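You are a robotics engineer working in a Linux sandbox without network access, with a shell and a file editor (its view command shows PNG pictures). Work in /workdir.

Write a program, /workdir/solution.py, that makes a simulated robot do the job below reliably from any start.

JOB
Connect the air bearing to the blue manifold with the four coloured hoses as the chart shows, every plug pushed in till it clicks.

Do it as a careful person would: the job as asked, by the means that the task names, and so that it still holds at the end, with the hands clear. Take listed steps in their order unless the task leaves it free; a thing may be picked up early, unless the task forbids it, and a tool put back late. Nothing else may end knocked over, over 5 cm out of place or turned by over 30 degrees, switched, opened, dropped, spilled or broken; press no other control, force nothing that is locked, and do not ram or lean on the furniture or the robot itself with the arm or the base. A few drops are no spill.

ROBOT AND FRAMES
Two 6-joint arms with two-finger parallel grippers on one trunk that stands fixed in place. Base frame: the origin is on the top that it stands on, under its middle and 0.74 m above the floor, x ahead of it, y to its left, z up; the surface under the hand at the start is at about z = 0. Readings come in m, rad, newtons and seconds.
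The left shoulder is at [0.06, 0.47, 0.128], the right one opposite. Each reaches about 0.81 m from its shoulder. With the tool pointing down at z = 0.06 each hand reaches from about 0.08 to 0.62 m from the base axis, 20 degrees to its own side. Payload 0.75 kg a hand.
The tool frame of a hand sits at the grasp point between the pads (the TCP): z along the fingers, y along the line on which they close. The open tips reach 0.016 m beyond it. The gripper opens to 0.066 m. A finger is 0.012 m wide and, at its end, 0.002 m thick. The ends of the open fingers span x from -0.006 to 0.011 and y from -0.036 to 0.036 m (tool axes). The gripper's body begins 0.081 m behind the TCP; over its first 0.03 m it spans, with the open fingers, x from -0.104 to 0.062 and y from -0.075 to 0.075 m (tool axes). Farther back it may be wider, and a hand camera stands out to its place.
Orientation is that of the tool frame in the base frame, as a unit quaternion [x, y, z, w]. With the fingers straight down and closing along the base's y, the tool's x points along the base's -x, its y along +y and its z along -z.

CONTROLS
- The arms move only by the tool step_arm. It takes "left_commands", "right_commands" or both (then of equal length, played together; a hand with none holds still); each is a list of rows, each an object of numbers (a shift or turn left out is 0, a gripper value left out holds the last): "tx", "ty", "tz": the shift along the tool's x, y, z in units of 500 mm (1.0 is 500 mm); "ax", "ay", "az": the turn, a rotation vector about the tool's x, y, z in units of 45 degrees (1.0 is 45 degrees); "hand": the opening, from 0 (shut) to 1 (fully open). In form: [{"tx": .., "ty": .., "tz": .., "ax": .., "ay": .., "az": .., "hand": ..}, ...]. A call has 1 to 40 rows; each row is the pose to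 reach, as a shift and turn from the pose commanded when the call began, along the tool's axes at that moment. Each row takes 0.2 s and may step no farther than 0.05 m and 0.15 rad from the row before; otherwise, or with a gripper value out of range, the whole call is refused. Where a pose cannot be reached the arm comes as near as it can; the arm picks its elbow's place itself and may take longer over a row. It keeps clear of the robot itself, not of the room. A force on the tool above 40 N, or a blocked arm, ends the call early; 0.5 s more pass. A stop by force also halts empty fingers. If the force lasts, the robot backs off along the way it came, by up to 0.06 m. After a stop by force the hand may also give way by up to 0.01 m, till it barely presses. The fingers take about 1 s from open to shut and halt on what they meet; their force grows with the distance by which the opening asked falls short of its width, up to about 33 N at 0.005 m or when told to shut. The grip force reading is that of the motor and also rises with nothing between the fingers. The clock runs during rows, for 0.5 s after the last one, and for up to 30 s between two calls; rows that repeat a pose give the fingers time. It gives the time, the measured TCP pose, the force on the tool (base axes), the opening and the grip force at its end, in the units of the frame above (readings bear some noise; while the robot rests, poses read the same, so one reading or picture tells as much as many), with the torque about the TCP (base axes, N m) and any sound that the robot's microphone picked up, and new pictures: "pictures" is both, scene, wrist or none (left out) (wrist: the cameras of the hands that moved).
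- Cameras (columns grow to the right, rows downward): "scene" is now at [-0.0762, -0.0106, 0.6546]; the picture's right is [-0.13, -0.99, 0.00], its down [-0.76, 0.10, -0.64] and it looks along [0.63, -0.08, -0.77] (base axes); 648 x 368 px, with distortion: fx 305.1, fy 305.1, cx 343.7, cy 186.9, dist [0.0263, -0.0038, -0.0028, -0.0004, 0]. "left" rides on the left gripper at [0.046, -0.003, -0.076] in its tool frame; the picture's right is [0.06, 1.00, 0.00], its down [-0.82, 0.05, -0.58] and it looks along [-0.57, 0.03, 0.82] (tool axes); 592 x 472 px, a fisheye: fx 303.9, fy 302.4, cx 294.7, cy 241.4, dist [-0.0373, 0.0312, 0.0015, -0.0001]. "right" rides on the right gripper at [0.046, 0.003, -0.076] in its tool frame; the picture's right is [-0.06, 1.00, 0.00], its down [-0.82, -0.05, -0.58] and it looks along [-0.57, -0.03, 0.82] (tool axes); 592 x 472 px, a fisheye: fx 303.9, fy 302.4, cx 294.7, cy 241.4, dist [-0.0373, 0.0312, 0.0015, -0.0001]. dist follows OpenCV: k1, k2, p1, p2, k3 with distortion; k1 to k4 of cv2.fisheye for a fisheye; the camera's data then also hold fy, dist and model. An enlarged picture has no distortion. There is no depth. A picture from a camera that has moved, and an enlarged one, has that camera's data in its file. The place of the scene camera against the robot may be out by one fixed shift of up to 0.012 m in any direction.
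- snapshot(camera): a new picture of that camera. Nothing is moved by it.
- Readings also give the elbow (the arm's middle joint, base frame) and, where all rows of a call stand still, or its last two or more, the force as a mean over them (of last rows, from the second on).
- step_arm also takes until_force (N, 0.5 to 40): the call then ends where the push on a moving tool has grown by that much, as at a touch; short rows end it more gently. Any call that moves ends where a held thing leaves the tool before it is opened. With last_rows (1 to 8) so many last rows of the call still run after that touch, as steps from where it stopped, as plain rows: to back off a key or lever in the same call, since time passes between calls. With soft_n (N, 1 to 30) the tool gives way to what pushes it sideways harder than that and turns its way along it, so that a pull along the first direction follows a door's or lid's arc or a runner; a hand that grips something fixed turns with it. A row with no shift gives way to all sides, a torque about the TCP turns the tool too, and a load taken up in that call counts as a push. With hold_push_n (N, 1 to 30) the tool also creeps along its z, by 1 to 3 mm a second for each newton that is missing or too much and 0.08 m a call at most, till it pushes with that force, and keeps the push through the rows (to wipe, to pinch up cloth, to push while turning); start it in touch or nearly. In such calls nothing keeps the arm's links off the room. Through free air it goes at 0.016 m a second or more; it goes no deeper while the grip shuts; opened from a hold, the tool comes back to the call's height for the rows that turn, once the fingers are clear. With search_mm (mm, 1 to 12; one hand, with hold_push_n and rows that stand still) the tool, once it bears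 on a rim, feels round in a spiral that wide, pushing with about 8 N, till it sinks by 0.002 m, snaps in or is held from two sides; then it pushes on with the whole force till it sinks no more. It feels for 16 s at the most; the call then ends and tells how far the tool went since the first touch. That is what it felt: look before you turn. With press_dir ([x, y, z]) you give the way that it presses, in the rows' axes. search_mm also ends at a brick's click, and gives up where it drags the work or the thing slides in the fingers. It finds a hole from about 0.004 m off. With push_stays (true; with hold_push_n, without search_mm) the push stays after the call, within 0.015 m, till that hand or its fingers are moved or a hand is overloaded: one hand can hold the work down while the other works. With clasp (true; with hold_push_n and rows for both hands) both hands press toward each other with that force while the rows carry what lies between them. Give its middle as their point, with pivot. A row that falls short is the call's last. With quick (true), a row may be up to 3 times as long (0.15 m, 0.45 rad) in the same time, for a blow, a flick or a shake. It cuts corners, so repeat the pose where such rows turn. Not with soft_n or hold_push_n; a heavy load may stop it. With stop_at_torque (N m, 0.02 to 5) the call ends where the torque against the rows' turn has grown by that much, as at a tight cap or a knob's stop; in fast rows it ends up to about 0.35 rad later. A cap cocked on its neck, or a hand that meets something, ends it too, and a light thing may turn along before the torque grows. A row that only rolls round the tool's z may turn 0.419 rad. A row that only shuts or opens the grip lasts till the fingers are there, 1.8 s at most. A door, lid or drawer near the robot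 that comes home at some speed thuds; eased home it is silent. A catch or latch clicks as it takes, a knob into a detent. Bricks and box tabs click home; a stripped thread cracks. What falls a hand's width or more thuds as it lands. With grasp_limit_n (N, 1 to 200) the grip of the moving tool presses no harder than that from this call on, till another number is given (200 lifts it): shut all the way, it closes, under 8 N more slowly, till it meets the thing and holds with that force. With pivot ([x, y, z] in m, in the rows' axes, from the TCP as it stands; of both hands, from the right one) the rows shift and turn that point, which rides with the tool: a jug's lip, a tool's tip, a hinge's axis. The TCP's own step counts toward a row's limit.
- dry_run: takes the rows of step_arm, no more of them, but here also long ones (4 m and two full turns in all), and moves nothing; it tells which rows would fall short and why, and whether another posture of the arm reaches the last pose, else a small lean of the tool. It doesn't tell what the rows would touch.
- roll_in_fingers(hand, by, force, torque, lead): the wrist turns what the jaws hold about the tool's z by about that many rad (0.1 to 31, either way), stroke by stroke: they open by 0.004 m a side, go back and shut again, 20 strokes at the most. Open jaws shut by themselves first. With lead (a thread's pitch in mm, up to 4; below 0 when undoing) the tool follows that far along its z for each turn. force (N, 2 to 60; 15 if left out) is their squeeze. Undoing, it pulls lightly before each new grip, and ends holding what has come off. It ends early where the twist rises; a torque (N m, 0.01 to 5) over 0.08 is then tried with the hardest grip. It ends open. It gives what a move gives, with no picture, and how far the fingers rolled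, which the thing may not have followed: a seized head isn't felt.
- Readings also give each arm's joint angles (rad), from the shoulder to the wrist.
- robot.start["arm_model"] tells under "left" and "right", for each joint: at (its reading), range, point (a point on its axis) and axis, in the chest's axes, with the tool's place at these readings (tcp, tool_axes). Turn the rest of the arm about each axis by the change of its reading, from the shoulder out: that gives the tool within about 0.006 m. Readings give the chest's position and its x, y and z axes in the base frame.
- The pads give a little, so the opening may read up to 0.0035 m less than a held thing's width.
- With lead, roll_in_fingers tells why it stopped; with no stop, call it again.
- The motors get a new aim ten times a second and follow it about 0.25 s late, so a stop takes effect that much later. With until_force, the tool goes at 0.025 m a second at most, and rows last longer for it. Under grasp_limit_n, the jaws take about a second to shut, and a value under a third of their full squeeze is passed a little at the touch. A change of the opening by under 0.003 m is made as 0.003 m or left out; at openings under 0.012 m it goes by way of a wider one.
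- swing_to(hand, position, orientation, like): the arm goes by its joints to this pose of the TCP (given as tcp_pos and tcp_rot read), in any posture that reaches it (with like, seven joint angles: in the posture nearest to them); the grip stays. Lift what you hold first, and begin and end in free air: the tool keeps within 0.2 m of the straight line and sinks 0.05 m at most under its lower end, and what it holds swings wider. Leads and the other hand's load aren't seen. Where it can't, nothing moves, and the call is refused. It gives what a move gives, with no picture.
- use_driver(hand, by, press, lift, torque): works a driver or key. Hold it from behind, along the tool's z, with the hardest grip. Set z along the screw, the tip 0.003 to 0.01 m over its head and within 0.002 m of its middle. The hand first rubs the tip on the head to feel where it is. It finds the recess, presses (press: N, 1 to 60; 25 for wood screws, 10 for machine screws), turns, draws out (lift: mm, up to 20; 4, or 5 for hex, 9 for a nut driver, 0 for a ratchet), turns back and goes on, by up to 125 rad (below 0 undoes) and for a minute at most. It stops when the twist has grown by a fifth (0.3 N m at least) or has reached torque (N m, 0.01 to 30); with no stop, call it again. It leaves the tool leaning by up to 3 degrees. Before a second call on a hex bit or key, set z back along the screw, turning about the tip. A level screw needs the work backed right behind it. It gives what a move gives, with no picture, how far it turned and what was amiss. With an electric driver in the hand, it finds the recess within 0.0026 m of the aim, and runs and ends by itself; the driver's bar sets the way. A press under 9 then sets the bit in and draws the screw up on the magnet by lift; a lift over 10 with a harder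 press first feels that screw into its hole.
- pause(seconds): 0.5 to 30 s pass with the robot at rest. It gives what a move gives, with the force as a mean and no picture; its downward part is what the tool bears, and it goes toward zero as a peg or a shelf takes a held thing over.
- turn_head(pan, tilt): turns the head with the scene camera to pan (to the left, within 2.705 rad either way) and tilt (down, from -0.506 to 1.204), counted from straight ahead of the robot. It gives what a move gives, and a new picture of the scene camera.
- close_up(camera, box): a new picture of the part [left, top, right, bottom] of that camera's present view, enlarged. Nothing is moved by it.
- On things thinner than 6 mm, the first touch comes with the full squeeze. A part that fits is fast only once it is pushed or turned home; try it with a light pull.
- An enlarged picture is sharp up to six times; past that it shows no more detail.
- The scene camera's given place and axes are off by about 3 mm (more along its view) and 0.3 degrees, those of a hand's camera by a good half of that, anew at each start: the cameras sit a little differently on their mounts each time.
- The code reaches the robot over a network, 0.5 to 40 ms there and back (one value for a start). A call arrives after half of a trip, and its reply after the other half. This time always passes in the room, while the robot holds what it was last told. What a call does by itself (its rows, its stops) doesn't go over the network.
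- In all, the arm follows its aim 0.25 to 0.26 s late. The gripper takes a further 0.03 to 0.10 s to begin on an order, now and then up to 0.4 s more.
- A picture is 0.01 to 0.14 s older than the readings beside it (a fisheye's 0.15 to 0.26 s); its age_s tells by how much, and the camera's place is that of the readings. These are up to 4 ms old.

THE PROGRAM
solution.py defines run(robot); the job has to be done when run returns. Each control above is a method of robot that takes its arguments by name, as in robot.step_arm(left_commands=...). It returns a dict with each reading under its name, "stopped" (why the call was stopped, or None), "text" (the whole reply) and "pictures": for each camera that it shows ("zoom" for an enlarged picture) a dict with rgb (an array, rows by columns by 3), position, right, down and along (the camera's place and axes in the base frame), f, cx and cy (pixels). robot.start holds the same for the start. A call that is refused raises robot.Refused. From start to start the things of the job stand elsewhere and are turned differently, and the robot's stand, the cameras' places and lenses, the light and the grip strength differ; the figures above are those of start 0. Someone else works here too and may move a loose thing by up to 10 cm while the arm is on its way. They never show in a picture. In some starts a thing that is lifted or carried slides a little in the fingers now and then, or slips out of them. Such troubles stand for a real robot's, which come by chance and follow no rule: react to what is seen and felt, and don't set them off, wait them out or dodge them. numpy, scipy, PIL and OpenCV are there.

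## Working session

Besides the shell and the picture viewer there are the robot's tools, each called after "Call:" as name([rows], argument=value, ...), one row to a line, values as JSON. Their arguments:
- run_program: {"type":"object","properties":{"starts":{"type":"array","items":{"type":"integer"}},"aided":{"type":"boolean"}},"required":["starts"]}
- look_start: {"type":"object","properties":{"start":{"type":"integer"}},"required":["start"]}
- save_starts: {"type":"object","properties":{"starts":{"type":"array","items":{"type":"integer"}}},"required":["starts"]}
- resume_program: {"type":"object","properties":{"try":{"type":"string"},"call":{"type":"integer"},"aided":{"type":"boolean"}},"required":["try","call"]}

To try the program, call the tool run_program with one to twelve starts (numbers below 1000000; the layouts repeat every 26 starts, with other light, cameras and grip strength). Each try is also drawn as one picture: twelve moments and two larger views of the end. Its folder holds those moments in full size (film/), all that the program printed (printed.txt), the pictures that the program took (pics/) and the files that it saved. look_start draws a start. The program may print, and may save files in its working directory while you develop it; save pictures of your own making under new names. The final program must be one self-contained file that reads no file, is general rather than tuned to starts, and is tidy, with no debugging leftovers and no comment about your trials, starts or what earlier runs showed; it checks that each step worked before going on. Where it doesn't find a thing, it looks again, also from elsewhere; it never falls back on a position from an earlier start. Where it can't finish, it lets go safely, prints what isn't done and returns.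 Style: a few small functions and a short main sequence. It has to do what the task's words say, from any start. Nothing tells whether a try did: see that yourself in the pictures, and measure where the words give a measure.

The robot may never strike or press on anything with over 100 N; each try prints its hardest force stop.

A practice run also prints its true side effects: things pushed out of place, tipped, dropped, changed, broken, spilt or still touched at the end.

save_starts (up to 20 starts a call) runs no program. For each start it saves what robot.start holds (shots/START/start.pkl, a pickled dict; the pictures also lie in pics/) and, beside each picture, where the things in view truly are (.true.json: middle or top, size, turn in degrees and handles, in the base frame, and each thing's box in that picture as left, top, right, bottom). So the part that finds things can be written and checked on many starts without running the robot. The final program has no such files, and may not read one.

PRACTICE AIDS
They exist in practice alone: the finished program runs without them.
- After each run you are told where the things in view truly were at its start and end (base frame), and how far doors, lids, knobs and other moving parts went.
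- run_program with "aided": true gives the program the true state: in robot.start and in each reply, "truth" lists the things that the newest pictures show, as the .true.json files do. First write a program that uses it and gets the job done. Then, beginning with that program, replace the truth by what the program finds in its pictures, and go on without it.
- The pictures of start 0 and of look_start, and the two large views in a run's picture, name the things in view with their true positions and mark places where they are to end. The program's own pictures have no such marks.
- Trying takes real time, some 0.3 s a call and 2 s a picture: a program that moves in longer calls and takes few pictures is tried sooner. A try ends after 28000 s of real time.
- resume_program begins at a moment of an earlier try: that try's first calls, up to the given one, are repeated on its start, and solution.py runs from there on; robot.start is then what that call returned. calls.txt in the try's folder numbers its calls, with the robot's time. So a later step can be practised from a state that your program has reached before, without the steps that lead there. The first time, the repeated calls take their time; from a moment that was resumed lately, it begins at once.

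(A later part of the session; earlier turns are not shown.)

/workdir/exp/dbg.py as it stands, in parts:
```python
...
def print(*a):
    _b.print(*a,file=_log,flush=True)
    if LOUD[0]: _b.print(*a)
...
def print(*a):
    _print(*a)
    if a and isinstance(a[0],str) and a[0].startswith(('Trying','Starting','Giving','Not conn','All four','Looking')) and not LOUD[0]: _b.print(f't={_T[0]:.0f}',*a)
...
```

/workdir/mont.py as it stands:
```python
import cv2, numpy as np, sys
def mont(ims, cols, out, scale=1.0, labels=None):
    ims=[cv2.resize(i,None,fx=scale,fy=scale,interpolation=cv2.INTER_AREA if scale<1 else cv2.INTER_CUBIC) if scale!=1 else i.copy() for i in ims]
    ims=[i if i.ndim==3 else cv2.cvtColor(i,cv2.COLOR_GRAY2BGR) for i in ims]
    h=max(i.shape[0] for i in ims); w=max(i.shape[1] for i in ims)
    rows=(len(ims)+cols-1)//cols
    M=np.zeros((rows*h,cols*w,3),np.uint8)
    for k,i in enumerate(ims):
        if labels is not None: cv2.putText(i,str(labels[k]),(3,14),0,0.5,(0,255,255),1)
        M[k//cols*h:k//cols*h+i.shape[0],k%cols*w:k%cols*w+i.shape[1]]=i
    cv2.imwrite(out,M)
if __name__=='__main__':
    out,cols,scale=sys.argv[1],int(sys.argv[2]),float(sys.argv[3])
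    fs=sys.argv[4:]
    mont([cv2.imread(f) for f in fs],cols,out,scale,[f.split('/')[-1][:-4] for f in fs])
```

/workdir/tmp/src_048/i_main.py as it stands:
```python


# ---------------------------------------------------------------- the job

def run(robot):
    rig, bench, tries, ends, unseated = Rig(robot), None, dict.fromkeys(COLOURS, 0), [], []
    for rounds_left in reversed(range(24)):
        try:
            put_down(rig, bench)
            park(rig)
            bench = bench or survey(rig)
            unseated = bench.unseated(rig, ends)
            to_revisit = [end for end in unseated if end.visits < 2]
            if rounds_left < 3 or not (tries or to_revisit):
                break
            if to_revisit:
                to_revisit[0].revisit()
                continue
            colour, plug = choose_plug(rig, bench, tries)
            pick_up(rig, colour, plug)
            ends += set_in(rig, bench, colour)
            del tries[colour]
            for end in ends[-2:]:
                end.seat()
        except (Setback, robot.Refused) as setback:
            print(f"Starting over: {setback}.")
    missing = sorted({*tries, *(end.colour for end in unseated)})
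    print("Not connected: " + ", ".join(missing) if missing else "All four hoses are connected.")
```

```bash
cd /workdir && cat src/f_bench.py src/g_handle.py
```

```text
# ---------------------------------------------------------------- the bench

def find_manifold(view):
    """The middle of the long blue block."""
    flat, points = view.flatten(Pose([0.32, 0, SOCKET_Z]), (0.6, 0.8), 0.002)
    blue = cv2.blur((tint(flat, "blue") > 0.2 * flat.max(2) + 3).astype(np.float32), (90, 24))
    if blue.max() < 0.35:
        raise Setback("the manifold is not in view")
    return points[blue > 0.93 * blue.max()].mean(0)


def find_sockets(view, middle):
    """The manifold's and the bearing's row of four sockets, each from far to near."""
    rings, rows = spot_rings(view, Pose(middle), (0.26, 0.3))[:14], []
    for far in rings:
        for near in rings:
            if abs(far[0] - near[0] - 3 * PITCH) < 0.012 and abs(far[1] - near[1]) < 0.04:
                gaps = distance(np.linspace(far, near, 4)[:, None], rings)
                if (gaps.min(1) < 0.004).sum() >= 3:
                    rows.append(np.linspace(far, near, 4))
    if len(rows) != 2:
        raise Setback("the two rows of sockets are not both in view")
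    return np.array(sorted(rows, key=lambda row: -row[0, 1]))


class Bench:
    """Where the sockets and the chart are, and which two sockets each hose is to join."""

    def __init__(self, rig, pan, tilt):
        self.scene = View(rig.call("turn_head", pan=pan, tilt=tilt)["pictures"]["scene"])
        middle = find_manifold(self.scene) - 0.085 * heading(90)
        blocks = rig.zoom(self.scene, middle, np.array([0.105, 0.14, 0]))
        self.sighted = sockets = find_sockets(blocks, middle)
        chart = rig.zoom(self.scene, sockets[:, 0].mean(0) + [0.22, -0.03, 0.07], np.array([0.15, 0.35, 0.1]))
        bars = np.array([find_bar(chart, colour) for colour in COLOURS])
        self.plan = read_chart(chart, bars, blocks, sockets)
        self.chart = chart.on_level(bars[np.argmax(bars[:, 0, 1])], 0).mean(0)
        foot = self.scene.pose.p * [1, 1, 0] + UP * SOCKET_Z
        self.sockets = foot + (sockets - foot) * 3 * PITCH / distance(sockets[:, 0], sockets[:, 3]).mean()
        self.errors = {hand: Pose() for hand in SIDES}  # how far each hand's camera sees the sockets off these places

    def place(self, colour, hand):
        """The row and number of the socket for this hand's end of a hose."""
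        row = list(SIDES).index(hand)
        return row, self.plan[colour][row]

    def look(self, rig):
        """An enlarged scene picture of all sockets."""
        return rig.zoom(self.scene, self.sighted.mean((0, 1)) + 0.014 * UP, np.array([0.085, 0.085, 0.025]))

    def room(self, points):
        """How far points lie from the blocks, the chart and the arms' bases, seen from above."""
        manifold, inlets = self.sockets.mean(1)[:, :2]
        boxes = [(manifold + [0.012, 0.013], [0.099, 0.03]), (inlets - [0, 0.024], [0.087, 0.039]),
                 (inlets - [0, 0.108], [0.04, 0.045]), (self.chart[:2] + [0.2, 0], [0.27, 0.21])]
        boxes += [(mirrored(hand, *SHOULDER)[:2], [0.1, 0.1]) for hand in SIDES]
        beyond = [np.maximum(np.abs(points[..., :2] - middle) - half, 0) for middle, half in boxes]
        return np.linalg.norm(beyond, axis=-1).min(0)


def survey(rig):
    for pan, tilt in ((0, 0.95), (0.15, 0.85), (-0.15, 1.05), (0, 0.75)):
        try:
            return Bench(rig, pan, tilt)
        except Setback as setback:
            print(f"Looking again: {setback}.")
    raise Setback("the sockets or the chart were not found")


def loose_plugs(bench, colour, views, clearance=0.005):
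    """The plugs of a hose that (view, plane) pairs show clear of the blocks, the one with most free room first."""
    found = []
    for view, plane in views:
        flat, points = view.flatten(plane, PATCH, 0.001)
        others = sum(hose_mask(flat, another) for another in COLOURS if another != colour) > 0
        others = points[others & (bench.room(points) > 0.01)]
        found += [(distance(others, plug.p).min(initial=min(bench.room(plug.p), 0.05)), plug)
                  for plug in spot_plugs(view, colour, plane, PATCH) if bench.room(plug.p) >= clearance]
    return [plug for _, plug in sorted(found, key=lambda entry: -entry[0])]


def search(rig, bench, colour):
    """Look for a hose's plugs on the table, then on top of the blocks, then with the hands' cameras."""
    halves = {hand: Pose([0.29, 0.27 * side - 0.03, 0.008]) for hand, side in SIDES.items()}
    tops = Pose(bench.sockets.mean((0, 1)) + 0.008 * UP)

    def from_head(*planes):
        return [(rig.zoom(bench.scene, plane.p, np.r_[PATCH, 0] / 2), plane) for plane in planes]

    plugs = loose_plugs(bench, colour, from_head(*halves.values())) or loose_plugs(bench, colour, from_head(tops), 0)
    if not plugs:
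        rig.swing({hand: Pose(mirrored(hand, 0.25, 0.25, 0.3), tool(-30 * side, -15)) for hand, side in SIDES.items()})
        plugs = loose_plugs(bench, colour, [(rig.look(hand), plane) for hand, plane in halves.items()])
        park(rig)
    if not plugs:
        raise Setback(f"the {colour} hose is not in view")
    return plugs


# ---------------------------------------------------------------- getting both plugs in hand

def inward(hand, y, z, tilt):
    """A tool pose over the middle of the bench that faces the other hand."""
    return Pose(mirrored(hand, 0.25, y, z), tool(-90 * SIDES[hand], tilt))


def rise(rig, height):
    """Lift the hands that are lower than this straight up."""
    low = {hand: rig.pose(hand) for hand in SIDES if rig.pose(hand).p[2] < height - 0.02}
    if low:
        rig.move({hand: pose.shifted(UP * (height - pose.p[2])) for hand, pose in low.items()}, step=0.025)


def park(rig):
    """Take the empty hands up and out of the scene camera's view."""
    rise(rig, 0.19)
    for hand, side in SIDES.items():
        goal = Pose(mirrored(hand, 0.28, 0.45, 0.32), tool(-40 * side))
        try:
            rig.call("swing_to", hand=hand, position=goal.p.tolist(), like=PARKED,
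                     orientation=Rotation.from_matrix(goal.R).as_quat().tolist())
        except rig.robot.Refused:
            rig.swing({hand: goal})


def take_hold(rig, hand, colour):
    rig.grip(hand, 0)
    if not 0.0105 < rig.state[hand + "_opening"] < 0.017:
        rig.grip(hand, 0.03)
        raise Setback(f"the fingers missed the {colour} plug")


def pick_up(rig, colour, plug):
    """Grip a lying plug from above with the nearer hand, and lift it."""
    hand = "left" if plug.p[1] > 0 else "right"
    yaw = wrap(azimuth(-plug.z) - arm_azimuth(hand, plug.p))

    def above(height):
        turned = yaw + wrap(azimuth(-plug.z) - arm_azimuth(hand, plug.p) - yaw)
        return Pose(plug.p + UP * (0.010 + height), tool(arm_azimuth(hand, plug.p) + np.clip(turned, -170, 170)))

    rig.swing({hand: above(0.12)}, opening=0.066)
    plug = find_plug(rig.look(hand), colour, plug, 0.08)
    for height in (0.05, 0.02, 0.02, 0.02):
        rig.move({hand: above(height)}, opening=0.04 if height > 0.02 else 0.028)
        plug = find_plug(rig.look(hand), colour, plug, 0.02)
        if height < 0.03 and distance(plug.p[:2], rig.pose(hand).p[:2]) < 0.003:
            break
    for height in (0.008, 0, 0, 0):
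        rig.move({hand: above(height)}, step=0.01)
        if rig.force(hand)[2] > 10:
            rig.move({hand: rig.pose(hand).shifted(UP * rig.force(hand)[2] / 3000)})
            break
        if abs(rig.pose(hand).p[2] - above(0).p[2]) < 0.0015:
            break
    take_hold(rig, hand, colour)
    lift(rig, hand)


def lift(rig, hand):
    """Take the gripped hose up till it hangs clear of everything."""
    rig.move({hand: rig.pose(hand).shifted(UP * 0.16)})
    rig.move({hand: Pose((rig.pose(hand).p + mirrored(hand, 0.25, 0.27, 0.5)) / 2, rig.pose(hand).R)})
    rig.swing({hand: inward(hand, 0.27, 0.34, 0)})
    rig.move({hand: inward(hand, 0.22, 0.42, 55)})


def held_plug(rig, hand, colour):
    """The pose of the held plug in the tool's frame."""
    view, pose, fits = rig.look(hand, [150, 40, 440, 330]), rig.pose(hand), []
    for lean, middle in ((LEAN, [0.005, 0, 0.008]), (90, [0, 0, 0.01])):
        guess = Pose(middle, axes(turn([0, np.radians(lean), 0]) @ UP, heading(90)))
        fits.append(fit_plug(view, colour, pose @ guess, reach=0.006))
    return pose.inverse() @ best(fits)[0]


def well_held(plug):
    """Whether the fingers hold a plug's upper half at a slant that keeps the hand's camera above the bearing."""
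    lean, above_middle, at_tips = angle(plug.z, UP), plug.p @ plug.z, np.cross(plug.p, plug.z)[1]
    return LEAN - 9 < lean < LEAN + 3 and 0.006 < above_middle < 0.0145 and at_tips < 0.008


def dangling(holder, plug, roll=0):
    """The pose in which the holder arches the hose towards the other hand, and where its free plug then hangs."""
    tilt = max(angle(plug.z, UP) - 42, 10)
    top = inward(holder, 0.15, 0.397 + 0.001 * tilt, tilt) @ Pose(R=turn(UP * np.radians(roll) * SIDES[holder]))
    arch = heading(azimuth(-top.R @ plug.z))
    return top, Pose(top.p + 0.07 * arch - 0.16 * UP, axes(-0.15 * arch - UP, heading(0)))


def take_hanging(rig, hand, colour, roll):
    """Let the hose dangle from the other hand, rolled by so many degrees, and grip its free plug at a slant."""
    holder, ahead = other(hand), heading(-90 * SIDES[hand])
    top, plug = dangling(holder, held_plug(rig, holder, colour), roll)
    lookout = plug.p - 0.13 * ahead + 0.06 * UP + np.random.uniform(-0.01, 0.01, 3)
    rig.move({holder: top, hand: Pose(lookout, tool(azimuth(ahead), 70))}, opening=0.066)
    rig.call("pause", seconds=3)
    view = rig.look(hand)
    plug = find_plug(view, colour, plug, 0.1)
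    # The tool stays rolled a little against the plug, so that the hose passes beside the hand's housing.
    aside = hose_aside(view, colour, plug)
    askew = heading(0) * np.copysign(max(0.032 - abs(aside), 0), aside) / 0.125

    def grasp(back):
        return Pose(plug(-HOLD * UP) - 0.004 * R[:, 2] - back * ahead, R)

    for back in (0.045, 0.012, 0, 0, 0):
        if back:
            R, untouched = axes(plug.z + askew, ahead) @ axes(-UP, heading(0)).T @ tool(0, LEAN), plug.p
        rig.move({hand: grasp(back)})
        plug = find_plug(rig.look(hand), colour, plug, 0.025 + back / 3)
        if back == 0 and (plug.p - untouched) @ ahead > 0.018:
            raise Setback(f"the hand pushes the {colour} hose away")
        if back == 0 and np.linalg.norm((rig.pose(hand).p - grasp(0).p) * [0.4, 1, 1]) < 0.002:
            break
    take_hold(rig, hand, colour)


def let_go(rig, hand, plugs):
    """Release one of the two held plugs where it will hang from the other hand."""
    holder = other(hand)
    top, plug = dangling(holder, plugs[holder])
    rig.move({either: inward(either, 0.08, 0.3, 55) for either in SIDES})
    rig.move({holder: top, hand: Pose(plug.p, tool(-90 * SIDES[hand], min(angle(plugs[hand].z, UP) + 10, 75)))})
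    rig.grip(hand, 0.066)
    rig.move({hand: rig.pose(hand).shifted(mirrored(hand, 0, 0.1, 0))})


def shake_out(rig, holder):
    """Turn the holding hand over and back, so that a hose that is caught on it or on itself drops free."""
    rig.move({other(holder): rig.pose(other(holder)).shifted(mirrored(holder, 0, -0.08, 0))})
    rig.move({holder: inward(holder, 0.22, 0.46, 80), other(holder): inward(other(holder), 0.15, 0.3, 60)})
    for roll in (90, 180, 90, 0):
        rig.move({holder: inward(holder, 0.22, 0.46, 80) @ Pose(R=turn(-UP * np.radians(roll) * SIDES[holder]))})
    rig.call("pause", seconds=5)


def hold_both_ends(rig, colour):
    """From one plug in hand to both plugs held at a slant; gives their poses in the tools' frames."""
    rolls = itertools.cycle((0, 50, -50))
    roll = next(rolls)
    for _ in range(12):
        if not rig.holders():
            raise Setback(f"the {colour} hose has slipped out of the fingers")
        try:
            if len(rig.holders()) == 1:
                take_hanging(rig, other(*rig.holders()), colour, roll)
            plugs = {hand: held_plug(rig, hand, colour) for hand in SIDES}
            if all(map(well_held, plugs.values())):
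                return plugs
            let_go(rig, max(SIDES, key=lambda hand: (not well_held(plugs[hand]), rig.pose(hand).p[2])), plugs)
        except Setback as setback:
            print(f"Trying again: {setback}.")
            roll = next(rolls)
            if len(rig.holders()) == 1:
                shake_out(rig, *rig.holders())
    raise Setback(f"the {colour} plugs do not come to sit well in the fingers")


def release(rig, hands):
    """Open these hands where they are and draw them back."""
    for hand in hands:
        rig.grip(hand, 0.026)
    rig.move({hand: rig.pose(hand) @ Pose(-0.05 * UP) for hand in hands}, step=0.015)
    rig.move({hand: rig.pose(hand).shifted(mirrored(hand, 0, 0.08, 0.1)) for hand in hands})


def put_down(rig, bench):
    """Empty the hands: what is snagged, or down at a socket or the table, stays; the rest is laid on a free spot."""
    at_once = [hand for hand in SIDES if rig.pose(hand).p[2] < 0.15 or (rig.holds(hand) and rig.state["stopped"])]
    if at_once:
        release(rig, at_once)
    rise(rig, 0.3 if rig.holders() else 0.19)
    if len(rig.holders()) == 2:
        release(rig, ["left"])
    for hand in rig.holders():
        place = max((mirrored(hand, x, y, 0.04) for x, y in ((0.3, 0.3), (0.18, 0.22))), key=bench.room)
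        rig.swing({hand: Pose(place + [0, 0, 0.3], tool(-90 * SIDES[hand], 20))})
        rig.move({hand: Pose(place, tool(-90 * SIDES[hand]))})
        release(rig, [hand])
```

```bash
cd /workdir && cat src/h_insert.py src/i_main.py; cat exp/th2.py
```

```text
# ---------------------------------------------------------------- plugging in

class End:
    """One hand with its plug, steered to its socket by the hand's camera."""

    def __init__(self, rig, bench, hand, colour, plug):
        self.rig, self.hand, self.colour, self.plug = rig, hand, colour, plug
        self.socket, self.sighted = (sockets[bench.place(colour, hand)] for sockets in (bench.sockets, bench.sighted))
        self.rings = np.array(sorted(bench.sockets.reshape(-1, 3), key=lambda ring: distance(ring, self.socket)))
        self.error = bench.errors[hand]
        self.offset, self.axis, self.lead = 0.05 * UP, -UP, 0.0
        self.clicked, self.ring_seen, self.visits = False, 1.0, 0

    @property
    def home(self):
        """Whether the plug was heard to click, or is seen to sit past its catch and to cover its socket's ring."""
        return self.clicked or (self.offset[2] < -0.0155 and self.ring_seen < 0.47)

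    @property
    def standing(self):
        """Whether the stem is far enough in for the plug to stand by itself."""
        return self.offset[2] < -0.005

    def facing(self, tilt):
        """The tool's orientation at the socket, pointing across the bench."""
        side = SIDES[self.hand]
        return tool(-side * max(90, 22 - side * arm_azimuth(self.hand, self.socket)), tilt)

    def over_socket(self, height, back=0):
        """The tool pose that puts the plug upright this high over the socket and this far short of it."""
        R = self.error.R @ turn_between(self.facing(LEAN) @ self.plug.z, -UP) @ self.facing(LEAN)
        return Pose(self.error(self.socket) + mirrored(self.hand, 0, back, height) - R @ self.plug(TIP * UP), R)

    def locate(self):
        """Find the sockets in the hand's camera, which is not quite where the readings put it."""
        view = self.rig.look(self.hand)
        guesses = [match_rings(view, self.rings, self.error.shifted(UP * higher)) for higher in (0, 0.012, -0.01)]
        error, quality = best(fit_rings(view, self.rings, guess) for guess in guesses + [self.error])
        if quality < 0.1:
            raise Setback(f"the {self.colour} plug's socket is not in view")
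        self.error = error

    def look(self):
        """Measure where the plug's tip is from the socket, and how the plug leans."""
        view, pose = self.rig.look(self.hand, [150, 0, 440, 290]), self.rig.pose(self.hand)
        if not self.rig.holds(self.hand):
            raise Setback(f"the {self.colour} plug has slipped out of the fingers")
        error, _ = fit_rings(view, self.rings, self.error)
        self.ring_seen = fit_rings(view, self.rings[:1], error, [0.0004])[1]
        if self.ring_seen > 0.22:
            self.error = error
        else:
            self.locate()
        sunk = SOCKET_Z - (self.error.inverse() @ pose @ self.plug)(TIP * UP)[2]
        plug, _ = follow_plug(view, self.colour, pose @ self.plug, hidden=(sunk + 0.0005) * (sunk > 0.002))
        self.plug, plug = pose.inverse() @ plug, self.error.inverse() @ plug
        self.offset, self.axis = plug(TIP * UP) - self.socket, plug.z

    def move(self, goal, step=0.004):
        """A slow move of the hand, listening for the click."""
        self.clicked |= "snap" in self.rig.move({self.hand: goal}, step)["text"]

    def aim(self):
        """Bring the tip nearer to the socket's mouth; it goes the last bit down only when it is right over the hole."""
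        pose, height = self.rig.pose(self.hand), self.offset[2]
        goal = max(height / 2, 0.002)
        if np.linalg.norm(self.offset[:2]) < 0.0015 and height < 0.005:
            goal = height - 0.003
        if height > 0.004:
            pose = pose.turned(turn_between(self.axis, -UP), pose(self.plug(TIP * UP)))
        self.move(pose.shifted(UP * goal - self.offset), step=0.005)

    def press(self, step, steer=0.7):
        """Push the plug a little deeper while leaning it back upright, as a cocked stem jams.

        The soft arm pushes straight down only when it is also led towards its shoulder; the lead is
        the part of the way that the arm takes up.
        """
        pose, outward = self.rig.pose(self.hand), heading(arm_azimuth(self.hand, self.socket))
        leaning = np.r_[steer * np.clip(self.axis[:2], -0.1, 0.1), -1]
        goal = pose.turned(turn_between(leaning, -UP), pose(self.plug((TIP + 0.03) * UP)))
        self.move(goal.shifted(self.rig.force(self.hand) * [1e-4, 1e-4, 0] - step * (UP + 0.3 * outward)))
        self.lead += step + (self.rig.pose(self.hand).p - pose.p)[2]

    def enter(self):
        """Set the stem into the socket as far as it goes with a light push.

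        The plug comes in low from the side, so that its body moves aside any hose that sags over the socket.
        """
        for _ in range(3):
            if not self.withdraw():
                return
            for height, back in ((0.035, 0.028), (0.016, 0.028), (0.016, 0.028), (0.016, 0)):
                self.move(self.over_socket(height, back), step=0.012)
            self.lead = 0.0
            for _ in range(24):
                self.look()
                if self.offset[2] < -0.008:
                    return
                if self.rig.force(self.hand)[2] > 18:
                    break
                if self.offset[2] < -0.002:
                    self.press(0.003)
                else:
                    self.aim()
        raise Setback(f"the {self.colour} plug does not enter its socket")

    def withdraw(self, even_if_caught=False):
        """Draw the plug straight out of its socket unless its catch has taken; tells whether it is out."""
        for _ in range(20 if even_if_caught else 14):
            if self.offset[2] > 0.002 or not self.rig.holds(self.hand):
                return True
            if (self.home or self.offset[2] < -0.0138) and not even_if_caught:
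                break
            self.press(-0.004)
            self.look()
        return False

    def ease(self):
        """Take the push off the plug."""
        for share in (0.6, 1):
            if self.rig.force(self.hand)[2] > 4:
                self.press(-share * self.lead, steer=0)

    def push_home(self):
        """Push ever harder till the plug clicks or has slid too far up the fingers."""
        for _ in range(14):
            self.look()
            force = self.rig.force(self.hand)[2]
            if self.home or not self.standing or force > 33 or self.plug.p @ self.plug.z < 0.005:
                break
            self.press(0.004 if force < 27 else 0)
            if self.clicked:
                break
        self.ease()
        if not self.clicked:
            self.look()

    def regrip(self):
        """Take a new grip on the plug where it stands in its socket."""
        rig, hand = self.rig, self.hand
        plug = self.error @ Pose(self.socket + self.offset - TIP * self.axis, axes(self.axis, heading(0)))
        R = self.error.R @ self.facing(LEAN - 3)
        goal = Pose(plug(-HOLD * UP) - 0.004 * R[:, 2], R)
        self.ease()
        rig.grip(hand, 0.024)
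        for _ in range(6):
            self.move(goal)
            if distance(rig.pose(hand).p, goal.p) < 0.002:
                break
        take_hold(rig, hand, self.colour)
        self.plug = rig.pose(hand).inverse() @ plug
        self.press(max(-0.001 * rig.force(hand)[2], 0), steer=0)  # an arm that has just risen still strains upward
        self.lead = 0.0
        self.look()

    def seat(self):
        """Push the plug home, if need be with a new grip or after setting it in anew."""
        for attempt in range(6):
            camera_low = self.hand == "right" and angle(self.plug.z, UP) > LEAN + 3
            try:
                if self.standing and (attempt or camera_low):
                    self.regrip()
                if not self.standing or attempt in (2, 4):
                    self.enter()
                self.push_home()
            except Setback as setback:
                print(f"Trying again: {setback}.")
            if self.home:
                return

    def revisit(self):
        """Come back with the empty hand to the plug that stands in its socket, and grip it."""
        self.offset, self.axis, self.lead = -0.012 * UP, -UP, 0.0
        self.clicked, self.visits = False, self.visits + 1
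        near = self.over_socket(self.offset[2]) @ Pose(-0.05 * UP)
        self.rig.swing({self.hand: near.shifted(mirrored(self.hand, 0, 0.08, 0.12))}, opening=0.024)
        for goal in (near, near, self.over_socket(self.offset[2])):
            self.move(goal, step=0.012)
        self.regrip()


def set_in(rig, bench, colour):
    """From one plug in hand to both stems standing in their sockets."""
    for _ in range(4):
        ends = [End(rig, bench, hand, colour, plug) for hand, plug in hold_both_ends(rig, colour).items()]
        try:
            for height in (0.21, 0.07, 0.035):
                rig.move({end.hand: end.over_socket(height, back=0.015) for end in ends}, step=0.025)
            for end in ends:
                end.locate()
                bench.errors[end.hand] = end.error
            for end in ends:
                end.enter()
            return ends
        except Setback as setback:
            print(f"Trying again: {setback}.")
            if not all(end.withdraw() for end in ends):
                return ends
            rise(rig, 0.28)
    raise Setback(f"the {colour} hose does not go in")


# ---------------------------------------------------------------- the job

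class Hose:
    """One hose, with those of its ends that are in their sockets."""

    def __init__(self, colour):
        self.colour, self.ends, self.proud, self.tries = colour, [], [], 0

    @property
    def connected(self):
        return len(self.ends) == 2 and not self.proud and all(end.home for end in self.ends)

    def inspect(self, view):
        """Check in the scene picture that the plugs are still there and right down."""
        self.ends = [end for end in self.ends if not stands_empty(view, end.sighted)]
        self.proud = [end for end in self.ends
                      if not end.home or (end.visits < 2 and stands_proud(view, self.colour, end.sighted))]

    def connect(self, rig, bench):
        """Take the hose from where it lies, or from the only socket that it is in, and plug in both ends."""
        if self.ends:
            self.ends[0].revisit()
            if not self.ends[0].withdraw(even_if_caught=True):
                raise Setback(f"the {self.colour} plug does not come out")
            lift(rig, self.ends.pop().hand)
        else:
            plugs = search(rig, bench, self.colour)
            pick_up(rig, self.colour, plugs[(self.tries - 1) % len(plugs)])
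        self.ends = set_in(rig, bench, self.colour)
        for end in self.ends:
            end.seat()

    def work(self, rig, bench):
        self.tries += 1
        if len(self.ends) == 2:
            self.proud[0].revisit()
            self.proud[0].seat()
        else:
            self.connect(rig, bench)


def run(robot):
    rig, bench, hoses = Rig(robot), None, [Hose(colour) for colour in COLOURS]
    for _ in range(40):
        try:
            put_down(rig, bench)
            park(rig)
            bench = bench or survey(rig)
            view = bench.look(rig)
            for hose in hoses:
                hose.inspect(view)
            waiting = [hose for hose in hoses if not hose.connected and hose.tries < 8]
            if not waiting:
                break
            min(waiting, key=lambda hose: hose.tries // 4).work(rig, bench)
        except (Setback, robot.Refused) as setback:
            print(f"Starting over: {setback}.")
    missing = [hose.colour for hose in hoses if not hose.connected]
    print("Not connected: " + ", ".join(missing) if missing else "All four hoses are connected.")cat: exp/th2.py: No such file or directory
```

```bash
cd /workdir && ls; ls exp; cat th2.py; cat exp/dbg.py; cat pic.py; cat lv.py; cat plog.py
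```

```text
exp
kin.py
last.sh
lp.py
lv.py
mk.sh
mont.py
pic.py
pics
pl.sh
plog.py
push.sh
rp.py
runs
seqs.py
shots
solution.py
src
st.py
start0
survey
t1.py
t10.py
t11.py
t12.py
t13.py
t14.py
t15.py
t16.py
t17.py
t18.py
t19.py
t2.py
t20.py
t21.py
t22.py
t23.py
t24.py
t25.py
t26.py
t27.py
t28.py
t29.py
t3.py
t30.py
t31.py
t32.py
t33.py
t34.py
t35.py
t36.py
t37.py
t38.py
t39.py
t4.py
t40.py
t5.py
t6.py
t7.py
t8.py
t9.py
t9b.py
th.py
th2.py
tmp
base.py
bot.py
dbg.py
e1.py
e10.py
e11.py
e12.py
e13.py
e14.py
e15.py
e16.py
e17.py
e2.py
e3.py
e30.py
e4.py
e40.py
e41.py
e42.py
e43.py
e44.py
e47.py
e48.py
e48b.py
e49.py
e5.py
e6.py
e7.py
e8.py
e9.py
fake.py
p.py
rings0.py
import glob,re,sys,numpy as np,pickle
np.set_printoptions(precision=2,suppress=True,linewidth=200)
vec=lambda s:np.array(s.replace(',',' ').split(),float)
R=[]
for f in sorted(glob.glob('runs/04[5-9]_start*/log.txt')+glob.glob('runs/05[0-9]_start*/log.txt')):
    L=[l for l in open(f).read().split('\n') if not l.startswith('pic')]
    for i,l in enumerate(L):
        if l.startswith('====='): col=l.split()[1]
        if 'hose_aside' in l:
            m=re.search(r'find_plug \[(.*?)\] \[(.*?)\] moved \[(.*?)\]',L[i-1]); p,z,mv=map(vec,m.groups())
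            m=re.match(r't=([\d.]+) (\w) \[(.*?)\]',L[i-2]); t,h=float(m[1]),m[2]
            m=re.match(r't=[\d.]+ \w \[(.*?)\].* q \[(.*?)\]',L[i-3]); top,q=vec(m[1]),vec(m[2])
            hl=int(re.search(r'lean (\d+)',L[i-4])[1])
            s=1 if h=='r' else -1
            exp=p-mv/1000
            roll=0 if abs(exp[0]-0.25)<0.025 else (1 if exp[0]<0.25 else -1)
            out='?';fmax=0;n=0;zs=[]
            for k in L[i+1:i+30]:
                m=re.match(r't=.* F \[(.*?)\]',k)
                if m and out=='?': fmax=max(fmax,np.linalg.norm(vec(m[1]))); n+=1
                m=re.search(r'find_plug \[(.*?)\] \[(.*?)\]',k)
                if m: zs.append(vec(m[2]))
                if k.startswith('Trying'): out=k[14:36]; break
                m=re.match(r'\s+held_plug (\w)\w+ .*lean (\d+) above (.*) ok (\w+)',k)
                if m and m[1]==h: out=f'{m[4]} {m[2]} {m[3]}'; break
            R.append(dict(run=f[5:-8],t=t,col=col,h=h,hl=hl,roll=roll,x=p[0]-top[0],back=(top[1]-p[1])*s,drop=top[2]-p[2],zx=z[0],zy=z[1]*s,zy2=zs[0][1]*s if zs else 9,aside=int(l.split()[1]),out=out,f=fmax,n=n))
pickle.dump(R,open('tmp/hang.pkl','wb'))
def line(r): return f"{r['run']:14s} {r['t']:4.0f} {r['col']:6s} {r['h']} hl {r['hl']:3d} roll {r['roll']:2d} x {r['x']*1000:4.0f} back {r['back']*1000:4.0f} drop {r['drop']*1000:4.0f} z {r['zx']:5.2f} {r['zy']:5.2f} {r['zy2']:5.2f} as {r['aside']:4d} F {r['f']:3.0f} n {r['n']} {r['out']}"
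if __name__=='__main__':
    G=[r for r in R if r['out'].startswith('True') and r['roll']==0]
    print(len(R),len(G))
    for k in ('x','back','drop','zx','zy','zy2','aside','f'): print(k,np.percentile([r[k] for r in G],[0,1,5,50,95,99,100]).round(3))
    for r in R:
        if not r['out'].startswith('True') or r['roll'] or r['f']>19: print(line(r))


import time as _time, builtins as _b
_log=open('log.txt','w')
LOUD=[False]
def print(*a):
    _b.print(*a,file=_log,flush=True)
    if LOUD[0]: _b.print(*a)
np.set_printoptions(precision=3, suppress=True, linewidth=220)
_call = Rig.call
_n = [0]
def _dbg_call(self, control, **a):
    t = _time.time()
    try:
        r = _call(self, control, **a)
    except Exception as e:
        print('   !! refused', control, e); raise
    if control in ('step_arm','swing_to','pause','turn_head'): _n[0] += 1
    ex = [l for l in r['text'].split('\n') if not l.startswith(('left_', 'right_', 'time_s', 'chest', 'head pan','taken')) and 'times; it has' not in l and 'joints allow' not in l and 'stops so far' not in l and l.strip()]
    if ex: print('   >>', control, [e[:200] for e in ex])
    return r
Rig.call = _dbg_call
_move = Rig.move
VERBOSE = [True]
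def _dbg_move(self, goals, *a, **k):
    r = _move(self, goals, *a, **k)
    for h, g in goals.items():
        p = self.pose(h)
        if VERBOSE[0]: print(f"t={r['time_s']} {h[0]} {p.p} err {np.round((p.p-g.p)*1000,1)} {np.degrees(np.linalg.norm(Rotation.from_matrix(p.R@g.R.T).as_rotvec())):.1f}° F {r[h+'_ft_force']} op {r[h+'_opening']} q {np.round(np.array(r[h+'_joint angles'])[4:],2)}")
    return r
Rig.move = _dbg_move
def truth(rig, c='red'):
    return [(t['centre'], t.get('tilt'), t.get('yaw')) for t in rig.state.get('truth', []) if c + ' hose plug' in t['name']]
def _wrap(name, fmt, owner=None, kw=False):
    g = globals(); f = getattr(owner, name) if owner else g[name]
    def w(*a, **k):
        r = f(*a, **k); print('   ', name, fmt(r, *a)); return r
    setattr(owner, name, w) if owner else g.__setitem__(name, w)
_wrap('held_plug', lambda r, rig, h, c: f'{h} p {np.round(r.p*1000,1)} z {r.z} lean {angle(r.z,UP):.0f} above {r.p@r.z*1000:.1f} ok {well_held(r)}')
_wrap('look', lambda r, e: f'{e.hand} off {np.round(e.offset*1000,1)} tilt {np.round(np.degrees(e.axis[:2]),1)} q {np.round([e.ring_seen],2)} E {np.round(np.degrees(Rotation.from_matrix(e.error.R).as_rotvec()),1)} lean {angle(e.plug.z,UP):.0f} p {np.round(e.plug.p*1000,1)}', End)
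_wrap('grip', lambda r, rig, h, o: f"{h} {rig.state[h+'_opening']} {rig.state[h+'_finger_force']}", Rig)
_wrap('search', lambda r, *a: [(p.p.round(3).tolist(), round(azimuth(p.z))) for p in r])
_wrap('hose_aside', lambda r, *a: f'{r*1000:.0f}')
_print=print
def print(*a):
    _print(*a)
    if a and isinstance(a[0],str) and a[0].startswith(('Trying','Starting','Giving','Not conn','All four','Looking')) and not LOUD[0]: _b.print(f't={_T[0]:.0f}',*a)
_T=[0]
_call2=Rig.call
def _c(self,*a,**k):
    r=_call2(self,*a,**k); _T[0]=self.state['time_s']; return r
Rig.call=_c
_pu=pick_up
def pick_up(rig,colour,plug):
    print('=====',colour); return _pu(rig,colour,plug)
_wrap('survey', lambda b, rig: f'{b.plan} {b.chart} {b.sockets[:,0].tolist()}')

_wrap('press', lambda r, e, st, **k: f'{e.hand} step {st*1000:.0f} lead {e.lead*1000:.0f} F {e.rig.force(e.hand)}', End)
_wrap('regrip', lambda r, e: e.hand, End)

_wrap('locate', lambda r, e: f'{e.hand} {np.round((e.error(e.socket)-e.socket)*1000)}', End)
_wrap('shake_out', lambda r, rig, h: h)
_wrap('find_plug', lambda r, v, c, g, w: f'{r.p} {r.z} moved {np.round((r.p-g.p)*1000)}')
_P=[0]
_call3=Rig.call
def _c3(self,control,**k):
    r=_call3(self,control,**k)
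    if control in ('snapshot','close_up','turn_head'): _print(f'pic {_P[0]} {k.get("camera")}'); _P[0]+=1
    return r
Rig.call=_c3
_un=Hose.inspect
def _un2(self,view):
    n=len(self.ends); _un(self,view)
    if n!=len(self.ends): print('Looking: EMPTY socket',self.colour,[e.hand for e in self.ends])
    if self.colour=='green' or self.proud: print('    unseated',[(e.colour,e.hand,e.home) for e in self.proud])
Hose.inspect=_un2
_rv=End.revisit
def _rv2(self):
    print('=====',self.colour,'revisit'); print('Looking: revisit',self.colour,self.hand); _rv(self)
End.revisit=_rv2
import glob,re,sys,os,cv2,numpy as np,json
def calls(d): return [(int(l.split()[0]),float(l.split()[1]),l.split()[3]) for l in open(f'runs/{d}/calls.txt') if l[0].isdigit()]
def pics(d):
    "pictures with sim time"
    c=[x for x in calls(d) if x[2] in('snapshot','close_up','turn_head')]
    f=[x for x in sorted(glob.glob(f'runs/{d}/pics/*.png'),key=lambda x:int(os.path.basename(x).split('_')[0])) if not os.path.basename(x).startswith('000')]
    assert len(c)==len(f),(len(c),len(f))
    return [(a[1],b) for a,b in zip(c,f)]
def before(d,t,k=1,kind=''):
    return [f for tt,f in pics(d) if tt<=t+0.5 and re.search(kind,f)][-k:]
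def show(fs,cols,scale,gain=1.4,out='tmp/m.png'):
    from mont import mont
    mont([np.clip(cv2.imread(f)*gain,0,255).astype(np.uint8) for f in fs],cols,out,scale,[f.split('/')[1][4:]+' '+f.split('/')[-1][:-4] for f in fs])
import json, glob, sys, time
for f in sorted(glob.glob('/workdir/src/*.py')): exec(open(f).read())
from mont import mont
np.set_printoptions(precision=4, suppress=True, linewidth=200)
def loadpic(f):
    p=json.load(open(f.replace('.png','.json')))
    p={k:(np.array(v) if isinstance(v,list) else v) for k,v in p.items()}
    p['rgb']=cv2.imread(f)[:,:,::-1].copy(); return p
def load(f): return View(loadpic(f))
def bgr(v,gain=1.0): return np.clip(v.rgb[:,:,::-1]*gain,0,255).astype(np.uint8).copy()
def dots(im,uv,col=(0,255,0)):
    for u in np.asarray(uv).reshape(-1,2):
        if np.isfinite(u).all() and abs(u).max()<5000: cv2.circle(im,tuple(int(round(k*16)) for k in u),12,col,-1,cv2.LINE_AA,4)
def drawplug(im,v,pose,col=(0,255,0)):
    for pr in (BODY,STEM): dots(im,v.project(pose(silhouette(v,pose,pr,50)[0])),col)
def drawrings(im,v,T,S,col=(255,0,255)):
    for r in (RING_INNER,RING_OUTER): dots(im,v.project(T(S[:,None]+circle(r,20))),col)
import sys,re,glob,os
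def folder(a): return a if a.startswith('runs/') else 'runs/'+a
def nums(s): return [float(x) for x in re.findall(r'-?\d+\.?\d*(?:e-?\d+)?',s)]
def show(d,only=None):
    L=open(folder(d)+'/log.txt').read().split('\n'); out=[]; cur=None; col=None; t=''; P=0
    for l in L:
        m=re.match(r't=(\S+)',l)
        if m: t=m[1]; continue
        if l.startswith('====='): col=l.split()[1]; cur=None; out.append(f'\n{l} t={t}') if not only or col in only else 0; continue
        if only and col not in only: continue
        w=l.split()
        if w[:1]==['pic']: P=w[1]; continue
        if w[:1]==['locate']: out.append(f' LOC{w[1][0]}{nums(l)}'.replace('.0','').replace(', ',',')); continue
        if not w or w[0] in ('fit_plug','grip','choose_plug','hose_aside','survey','find_plug'): continue
        if w[0]=='look':
            n=nums(l)
            if cur!=w[1]: out.append(f'\n {w[1][0]} t={t} E({n[7]:.0f},{n[8]:.0f},{n[9]:.0f}):'); cur=w[1]
            out.append(f' ({n[0]:.0f},{n[1]:.0f},{n[2]:.0f}|{n[3]:.0f},{n[4]:.0f}|{n[5]*10:.0f},{n[6]*10:.0f})'); continue
        if w[0]=='press': n=nums(l); out.append(f' F{n[4]:.0f}'); continue
        if w[0]=='held_plug':
            n=nums(l); 
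            if cur!='h': out.append('\n held:'); cur='h'
            out.append(f' {w[1][0]}[L{n[6]:.0f} a{n[7]:.0f} r{n[4]*57:.0f} z{n[2]:.0f}{"" if w[-1]=="True" else " NO"}]'); continue
        if 'snap' in l and 'stopped' not in l: out.append(' SNAP'); continue
        cur=None; out.append(f'\nt={t} p{P} '+re.sub(r'\s+',' ',l)[:170])
    print(''.join(out))
if __name__=="__main__": show(sys.argv[1],sys.argv[2:])
```

```bash
cd /workdir && cat src/b_vision.py src/c_spot.py src/d_chart.py
```

```text
# ---------------------------------------------------------------- plugs

def silhouette(view, pose, profile, count):
    """Points spread round the outline of a convex turned part, with their normals in the picture."""
    points = np.concatenate([circle(radius, 48) + UP * height for height, radius in profile])
    pixels = view.project(pose(points))
    corners = cv2.convexHull(pixels.astype(np.float32), returnPoints=False)[:, 0]
    corners = np.r_[corners, corners[:1]]
    sides = np.diff(pixels[corners], axis=0) + 1e-9
    length = np.r_[0, np.cumsum(np.linalg.norm(sides, axis=1))]
    at = (np.arange(count) + 0.5) / count * length[-1]
    normals = unit(sides[np.searchsorted(length, at) - 1, ::-1] * [1, -1])
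    return np.column_stack([np.interp(at, length, points[corners, i]) for i in range(3)]), normals


def body_outline(view, pose):
    """The outline of a plug's body without the part that its stem or hose hides."""
    points, normals = silhouette(view, pose, BODY, 120)
    eye = pose.inverse()(view.pose.p)
    behind = (points[:, 2] * eye[2] > 0) & (np.abs(points @ unit(np.cross(UP, eye))) < 0.005)
    return points[~behind], normals[~behind]


def track_plug(view, colour, guess, slack=(0.002, 0.1), hidden=0):
    """The pose of a plug (origin in its body, z towards the tip) from a close guess, and how well it fits."""
    smooth = blur(view.rgb, 0.8)
    even = 20 * np.sqrt(smooth + 5)
    tinted = np.dstack([even, 2 * tint(smooth, colour)])

    def outline(pose):
        yield tinted, *body_outline(view, pose)
        points, normals = silhouette(view, pose, STEM, 70)
        free = (points[:, 2] > STEM[0, 0] + 0.003) & (points[:, 2] < TIP - hidden + 1e-6)
        yield even, points[free], normals[free]

    return fit_outline(view, outline, guess, -0.006 * UP, slack, [0.0013, 0.001, 0.0006, 0.0004, 0.0003])


def fit_plug(view, colour, guess, slack=(0.01, 0.2), reach=0.004, hidden=0):
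    """The same from a rough guess."""
    tinted = tint(blur(view.rgb, 0.8), colour)
    pose, _ = fit_outline(view, lambda pose: [(tinted, *body_outline(view, pose))], guess, np.zeros(3), slack,
                          [reach, reach, 0.002, 0.001])
    return track_plug(view, colour, pose, slack, hidden)


def follow_plug(view, colour, last, hidden):
    """The same for a held plug, which may have slid or turned in the fingers since it was last seen."""
    plug, quality = track_plug(view, colour, last, hidden=hidden)
    fits = [(plug, quality + 0.06), fit_plug(view, colour, last, hidden=hidden)]
    fits += [track_plug(view, colour, last @ Pose(0.0025 * k * UP), hidden=hidden) for k in (-3, -2, -1, 1, 2, 3)]
    return best(fits)


# ---------------------------------------------------------------- sockets

def fit_rings(view, sockets, guess, reaches=(0.003, 0.003, 0.0015, 0.0008, 0.0004)):
    """The transform that lays the sockets' brass rings onto a picture, and how well it fits."""
    brass = tint(blur(view.rgb, 0.8), "yellow")

    def rings(pose):
        for radius, outward in ((RING_OUTER, 1), (RING_INNER, -1)):
            rim = sockets[:, None] + circle(radius, 32)
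            pixels = view.project(pose(rim))
            normals = unit((np.roll(pixels, -1, 1) - np.roll(pixels, 1, 1))[..., ::-1] * [1, -1] + 1e-9)
            normals *= np.sign((normals * (pixels - pixels.mean(1, keepdims=True))).sum(-1, keepdims=True))
            yield brass, rim.reshape(-1, 3), outward * normals.reshape(-1, 2)

    return fit_outline(view, rings, guess, sockets[0], (0.01, 0.06), reaches)


def spot_rings(view, plane, size):
    """Middles of the ring-like brass marks on a plane, the clearest first."""
    step = 0.0007
    flat, points = view.flatten(plane, size, step)
    flat = blur(flat, 0.8)
    brass = np.clip(tint(flat, "yellow") / (flat.mean(2) + 15) - 0.05, 0, 0.3)
    y, x = np.mgrid[-22:23, -22:23] * step
    r, sector = np.hypot(x, y), (np.arctan2(y, x) * 3 / np.pi + 3).astype(int) % 6

    def mean(region):
        return cv2.filter2D(brass, -1, (region / region.sum()).astype(np.float32))

    arcs = np.sort([mean((r > RING_INNER) & (r < RING_OUTER) & (sector == k)) for k in range(6)], axis=0)
    score = arcs[:4].mean(0) - mean(r < 0.004) - mean((r > 0.012) & (r < 0.015))
    peaks = (score > 0.03) & (score >= cv2.dilate(score, np.ones((31, 31), np.uint8)))
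    return points[peaks][np.argsort(-score[peaks])]


def match_rings(view, sockets, guess, slack=(0.008, 0.06)):
    """The transform near the guess that puts most sockets on ring-like marks in the picture."""
    eye, fits, sigma = view.pose.p, [(guess, 0)], np.repeat(slack, 3)
    rays = unit(spot_rings(view, guess @ Pose(sockets.mean(0)), (0.3, 0.3))[:12] - eye)

    def place(x):
        return guess.turned(turn(x[3:]), eye).shifted(x[:3])

    def gaps(x):
        return np.cross((place(x)(sockets) - eye)[:, None], rays)

    for ray in rays:
        for socket in guess(sockets):
            if angle(socket - eye, ray) < 10:
                x = np.r_[0, 0, 0, np.cross(unit(socket - eye), ray)]
                for limit in (0.014, 0.008, 0.003):
                    sizes = np.linalg.norm(gaps(x), axis=2)
                    pairs = (sizes < limit) & (sizes == sizes.min(1, keepdims=True))
                    x = least_squares(lambda x: np.r_[gaps(x)[pairs].ravel() / 0.001, x / sigma], x, x_scale=sigma).x
                fits.append((place(x), pairs.sum() - 0.15 * np.sum((x / sigma) ** 2)))
    return best(fits)[0]


def morph(mask, operation, width):
    return cv2.morphologyEx(mask, operation, cv2.getStructuringElement(cv2.MORPH_ELLIPSE, (width, width)))


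def hose_mask(flat, colour):
    """The pixels of a hose's colour in a picture of 1 px/mm, without wide things such as the manifold."""
    smooth = blur(flat, 0.8)
    tinted = tint(smooth, colour)
    mask = ((tinted > 0.17 * smooth.max(2) + 3) & (tinted > 0.45 * morph(tinted, cv2.MORPH_DILATE, 7))).astype(np.uint8)
    wide = cv2.morphologyEx(morph(mask, cv2.MORPH_CLOSE, 27), cv2.MORPH_OPEN, np.ones((43, 43), np.uint8))
    return mask & ~morph(wide, cv2.MORPH_DILATE, 13)


def spot_plugs(view, colour, plane, size):
    """Rough poses of the plugs of one colour near a plane: stubs with a hose at one end, the clearest first."""
    flat, points = view.flatten(plane, size, 0.001)
    mask = hose_mask(flat, colour)
    thick = np.argwhere(morph(mask, cv2.MORPH_ERODE, 9)[::2, ::2]) * 2
    thick = thick[::len(thick) // 1500 + 1]
    offsets = np.mgrid[-42:43:2, -42:43:2].reshape(2, -1).T
    patches = np.pad(mask, 42)[tuple(np.moveaxis(thick[:, None] + offsets + 42, -1, 0))]
    directions = np.array([heading(degrees) for degrees in range(0, 360, 6)])
    u, v = offsets @ directions[:, 1::-1].T, np.abs(offsets @ (directions[:, :2] * [1, -1]).T)
    body, hose, flanks, ahead, collar = (patches @ (region / region.sum(0)) for region in (
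        (np.abs(u) < 14) & (v < 8), (u < -22) & (u > -40) & (v < 6), (np.abs(u) < 16) & (v > 11) & (v < 16),
        (u > 17) & (u < 32) & (v < 10), (u < -16) & (u > -22) & (v < 10)))
    scores = body + 0.8 * np.minimum(hose, 0.9 - hose) - 0.6 * flanks - 0.6 * ahead - 0.4 * collar
    plugs = []
    for k in np.argsort(-scores.max(1)):
        middle = points[tuple(thick[k])]
        if scores[k].max() > 0.95 and all(distance(middle, plug.p) > 0.019 for plug in plugs):
            plugs.append(Pose(middle, axes(plane.R @ directions[scores[k].argmax()], plane.z)))
    return plugs


def find_plug(view, colour, guess, within):
    """The exact pose of the plug nearest to a guess."""
    sight = unit(guess.p - view.pose.p)
    facing = axes(np.cross(guess.z, np.cross(sight, guess.z)), guess.z)
    for deeper in (0, -0.5, 0.5):
        plugs = spot_plugs(view, colour, Pose(guess.p + deeper * within * sight, facing), [2 * within + 0.09] * 2)
        plugs = [plug for plug in plugs if distance(plug.p, guess.p) < 1.1 * within and angle(plug.z, guess.z) < 75]
        plugs.sort(key=lambda plug: distance(plug.p, guess.p))
        for plug in plugs[:2] + [guess] * (within < 0.03 and not deeper):
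            fitted, quality = fit_plug(view, colour, plug, slack=(0.015, 0.25))
            if quality > 0.33 and distance(fitted.p, guess.p) < 1.1 * within + 0.015:
                return fitted
    raise Setback(f"the {colour} plug is not where it was expected")


def hose_aside(view, colour, plug):
    """How far to the robot's front of a hanging plug's axis its hose runs 0.125 m farther up."""
    plane = Pose(plug.p, axes(np.cross(heading(0), plug.z), -plug.z))
    mask, row = hose_mask(view.flatten(plane, (0.25, 0.2), 0.001)[0], colour), 100
    for column in mask.T[150::4]:
        near = [k for k in np.flatnonzero(column) if abs(k - row) < 8]
        row = np.mean(near) if near else row
    return (row - 100) * 0.001


def stands_proud(view, colour, socket):
    """Whether a plug is seen to stand short of its seat, judged by where its colour begins and ends."""
    tinted, front = tint(blur(view.rgb, 0.8), colour), azimuth(view.pose.p - socket)
    depths = np.arange(0.006, 0.0185, 0.0005)

    def band(radius, height):
        arc = [radius * heading(front + a) + UP * (height + h) for a in range(-50, 51, 10) for h in (-0.001, 0, 0.001)]
        return np.maximum(sample(tinted, view.project(socket + UP * (TIP - depths)[:, None, None] + arc)), 0)

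    full = np.percentile(band(0.008, 0), 80) + 5
    gap, foot, shoulder, nut = (np.minimum(band(radius, height) / full, 1).mean(1) for radius, height in (
        (0.008, -0.015), (0.008, -0.011), (0.0045, 0.012), (0.004, 0.016)))
    score = foot - gap + shoulder - nut
    return score[depths < 0.0133].max() > score[depths > 0.0143].max() + 0.2


def stands_empty(view, socket):
    """Whether a socket's ring is seen all round, with no plug in the way."""
    return fit_rings(view, socket[None], Pose(), [0.0008, 0.0005])[1] > 0.63


# ---------------------------------------------------------------- chart

def find_bar(view, colour):
    """The left and right ends of the chart's bar of one colour, in pixels."""
    smooth = blur(view.rgb, 0.7)
    mask = morph((tint(smooth, colour) > 0.17 * smooth.max(2) + 3).astype(np.uint8), cv2.MORPH_CLOSE, 9)
    bars = []
    for contour in cv2.findContours(mask, cv2.RETR_EXTERNAL, cv2.CHAIN_APPROX_NONE)[0]:
        corners = cv2.boxPoints(cv2.minAreaRect(contour))
        left, right = corners[np.argsort(corners[:, 0])].reshape(2, 2, 2)
        width, height = distance(right.mean(0), left.mean(0)), distance(*left)
        if max(3 * height, 60) < width < 7 * height and cv2.contourArea(contour) > 0.6 * width * height:
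            bars.append((width, [left.mean(0), right.mean(0)]))
    if not bars:
        raise Setback(f"the chart's {colour} row is not in view")
    return max(bars, key=lambda bar: bar[0])[1]


def lettering(patch):
    """The dark writing on a light patch, cropped and scaled so that equal words correlate."""
    grey = patch.mean(2)
    light, dark = np.percentile(grey, [85, 1])
    _, labels, boxes, _ = cv2.connectedComponentsWithStats((grey < 0.55 * light + 0.45 * dark).astype(np.uint8))
    letter = (boxes[:, 1] > 0) & (boxes[:, 1] + boxes[:, 3] < len(grey)) & (boxes[:, 3] > 0.25 * len(grey))
    letter &= (boxes[:, 0] > 0) & (boxes[:, 0] + boxes[:, 2] < grey.shape[1])
    ink = letter[labels] & (labels > 0)
    x, y, width, height = cv2.boundingRect(ink.astype(np.uint8))
    if not width:
        return np.zeros(48 * 12)
    word = blur(cv2.resize(grey[y:y + height, x:x + width], (48, 12), interpolation=cv2.INTER_AREA), 0.7)
    return unit(word.ravel() - word.mean())


def read_chart(chart, bars, blocks, sockets):
    """For each hose colour, the outlet and the inlet whose labels match the words in its row of the chart."""
    top, bottom = bars[np.argsort(bars[:, 0, 1])[[0, -1]]]
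    columns = []
    for end, (first, last), (offset, width) in ((0, (-0.42, -0.02), (0.023, 0.02)), (1, (0.02, 0.92), (-0.037, 0.05))):
        v, u = np.mgrid[-0.5:0.5:0.02, first:last:0.006][..., None]
        cells = [bar[end] + u * (bar[1] - bar[0]) + v * (bottom - top)[end] / 3 for bar in bars]
        plates = [Pose(socket + offset * heading(90), axes(-UP, heading(-90))) for socket in sockets[end]]
        words = [lettering(sample(chart.rgb, cell)) for cell in cells]
        labels = [lettering(blocks.flatten(plate, (width, 0.021), 0.0003)[0]) for plate in plates]
        likeness = np.array(words) @ np.array(labels).T
        rows, matches = linear_sum_assignment(-likeness)
        if np.median(likeness[rows, matches]) < 0.5:
            raise Setback("the chart and the labels cannot be read")
        columns.append(matches.tolist())
    return dict(zip(COLOURS, zip(*columns)))
```

```bash
cd /workdir && sed -i "s/if not l.startswith('pic')\]/if not l.startswith('pic') and '>>' not in l]/" th2.py && python3 th2.py 2>&1 | tail -90
```

```text
Traceback (most recent call last):
  File "/workdir/th2.py", line 11, in <module>
    m=re.match(r't=([\d.]+) (\w) \[(.*?)\]',L[i-2]); t,h=float(m[1]),m[2]
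                                                               ~^^^
TypeError: 'NoneType' object is not subscriptable
```

```bash
cd /workdir && python3 - <<'E'
import glob,re
for f in sorted(glob.glob('runs/04[5-9]_start*/log.txt')):
    L=[l for l in open(f).read().split('\n') if not l.startswith('pic') and '>>' not in l]
    for i,l in enumerate(L):
        if 'hose_aside' in l and not re.match(r't=([\d.]+) (\w) \[(.*?)\]',L[i-2]):
            print(f,i); print('\n'.join(L[i-5:i+2])); raise SystemExit
E
```

```text
runs/045_start1006/log.txt 45
    held_plug left p [-3.9  0.2 12.4] z [ 0.997 -0.008 -0.077] lean 94 above -4.9 ok False
t=61.2 l [0.25 0.15 0.45] err [ 0.2 -0.2  0.7] 0.2° F [-5.0, 4.5, -8.4] op 0.0148 q [ 0.65  1.39 -1.63]
t=61.2 r [ 0.187 -0.015  0.358] err [ 0.2 -3.  -0.3] 0.6° F [-3.0, -8.2, -4.9] op 0.0661 q [ 0.87  0.55 -0.96]
    fit_plug [0.24  0.12  0.213] [ 0.265  0.093 -0.96 ] q 0.52
    find_plug [0.24  0.12  0.213] [ 0.265  0.093 -0.96 ] moved [ 50.   6. -76.]
    hose_aside -2
t=66.7 r [0.24  0.072 0.222] err [2.6 1.4 0. ] 0.7° F [-4.8, -10.5, -3.8] op 0.0661 q [ 0.66  0.55 -0.86]
```

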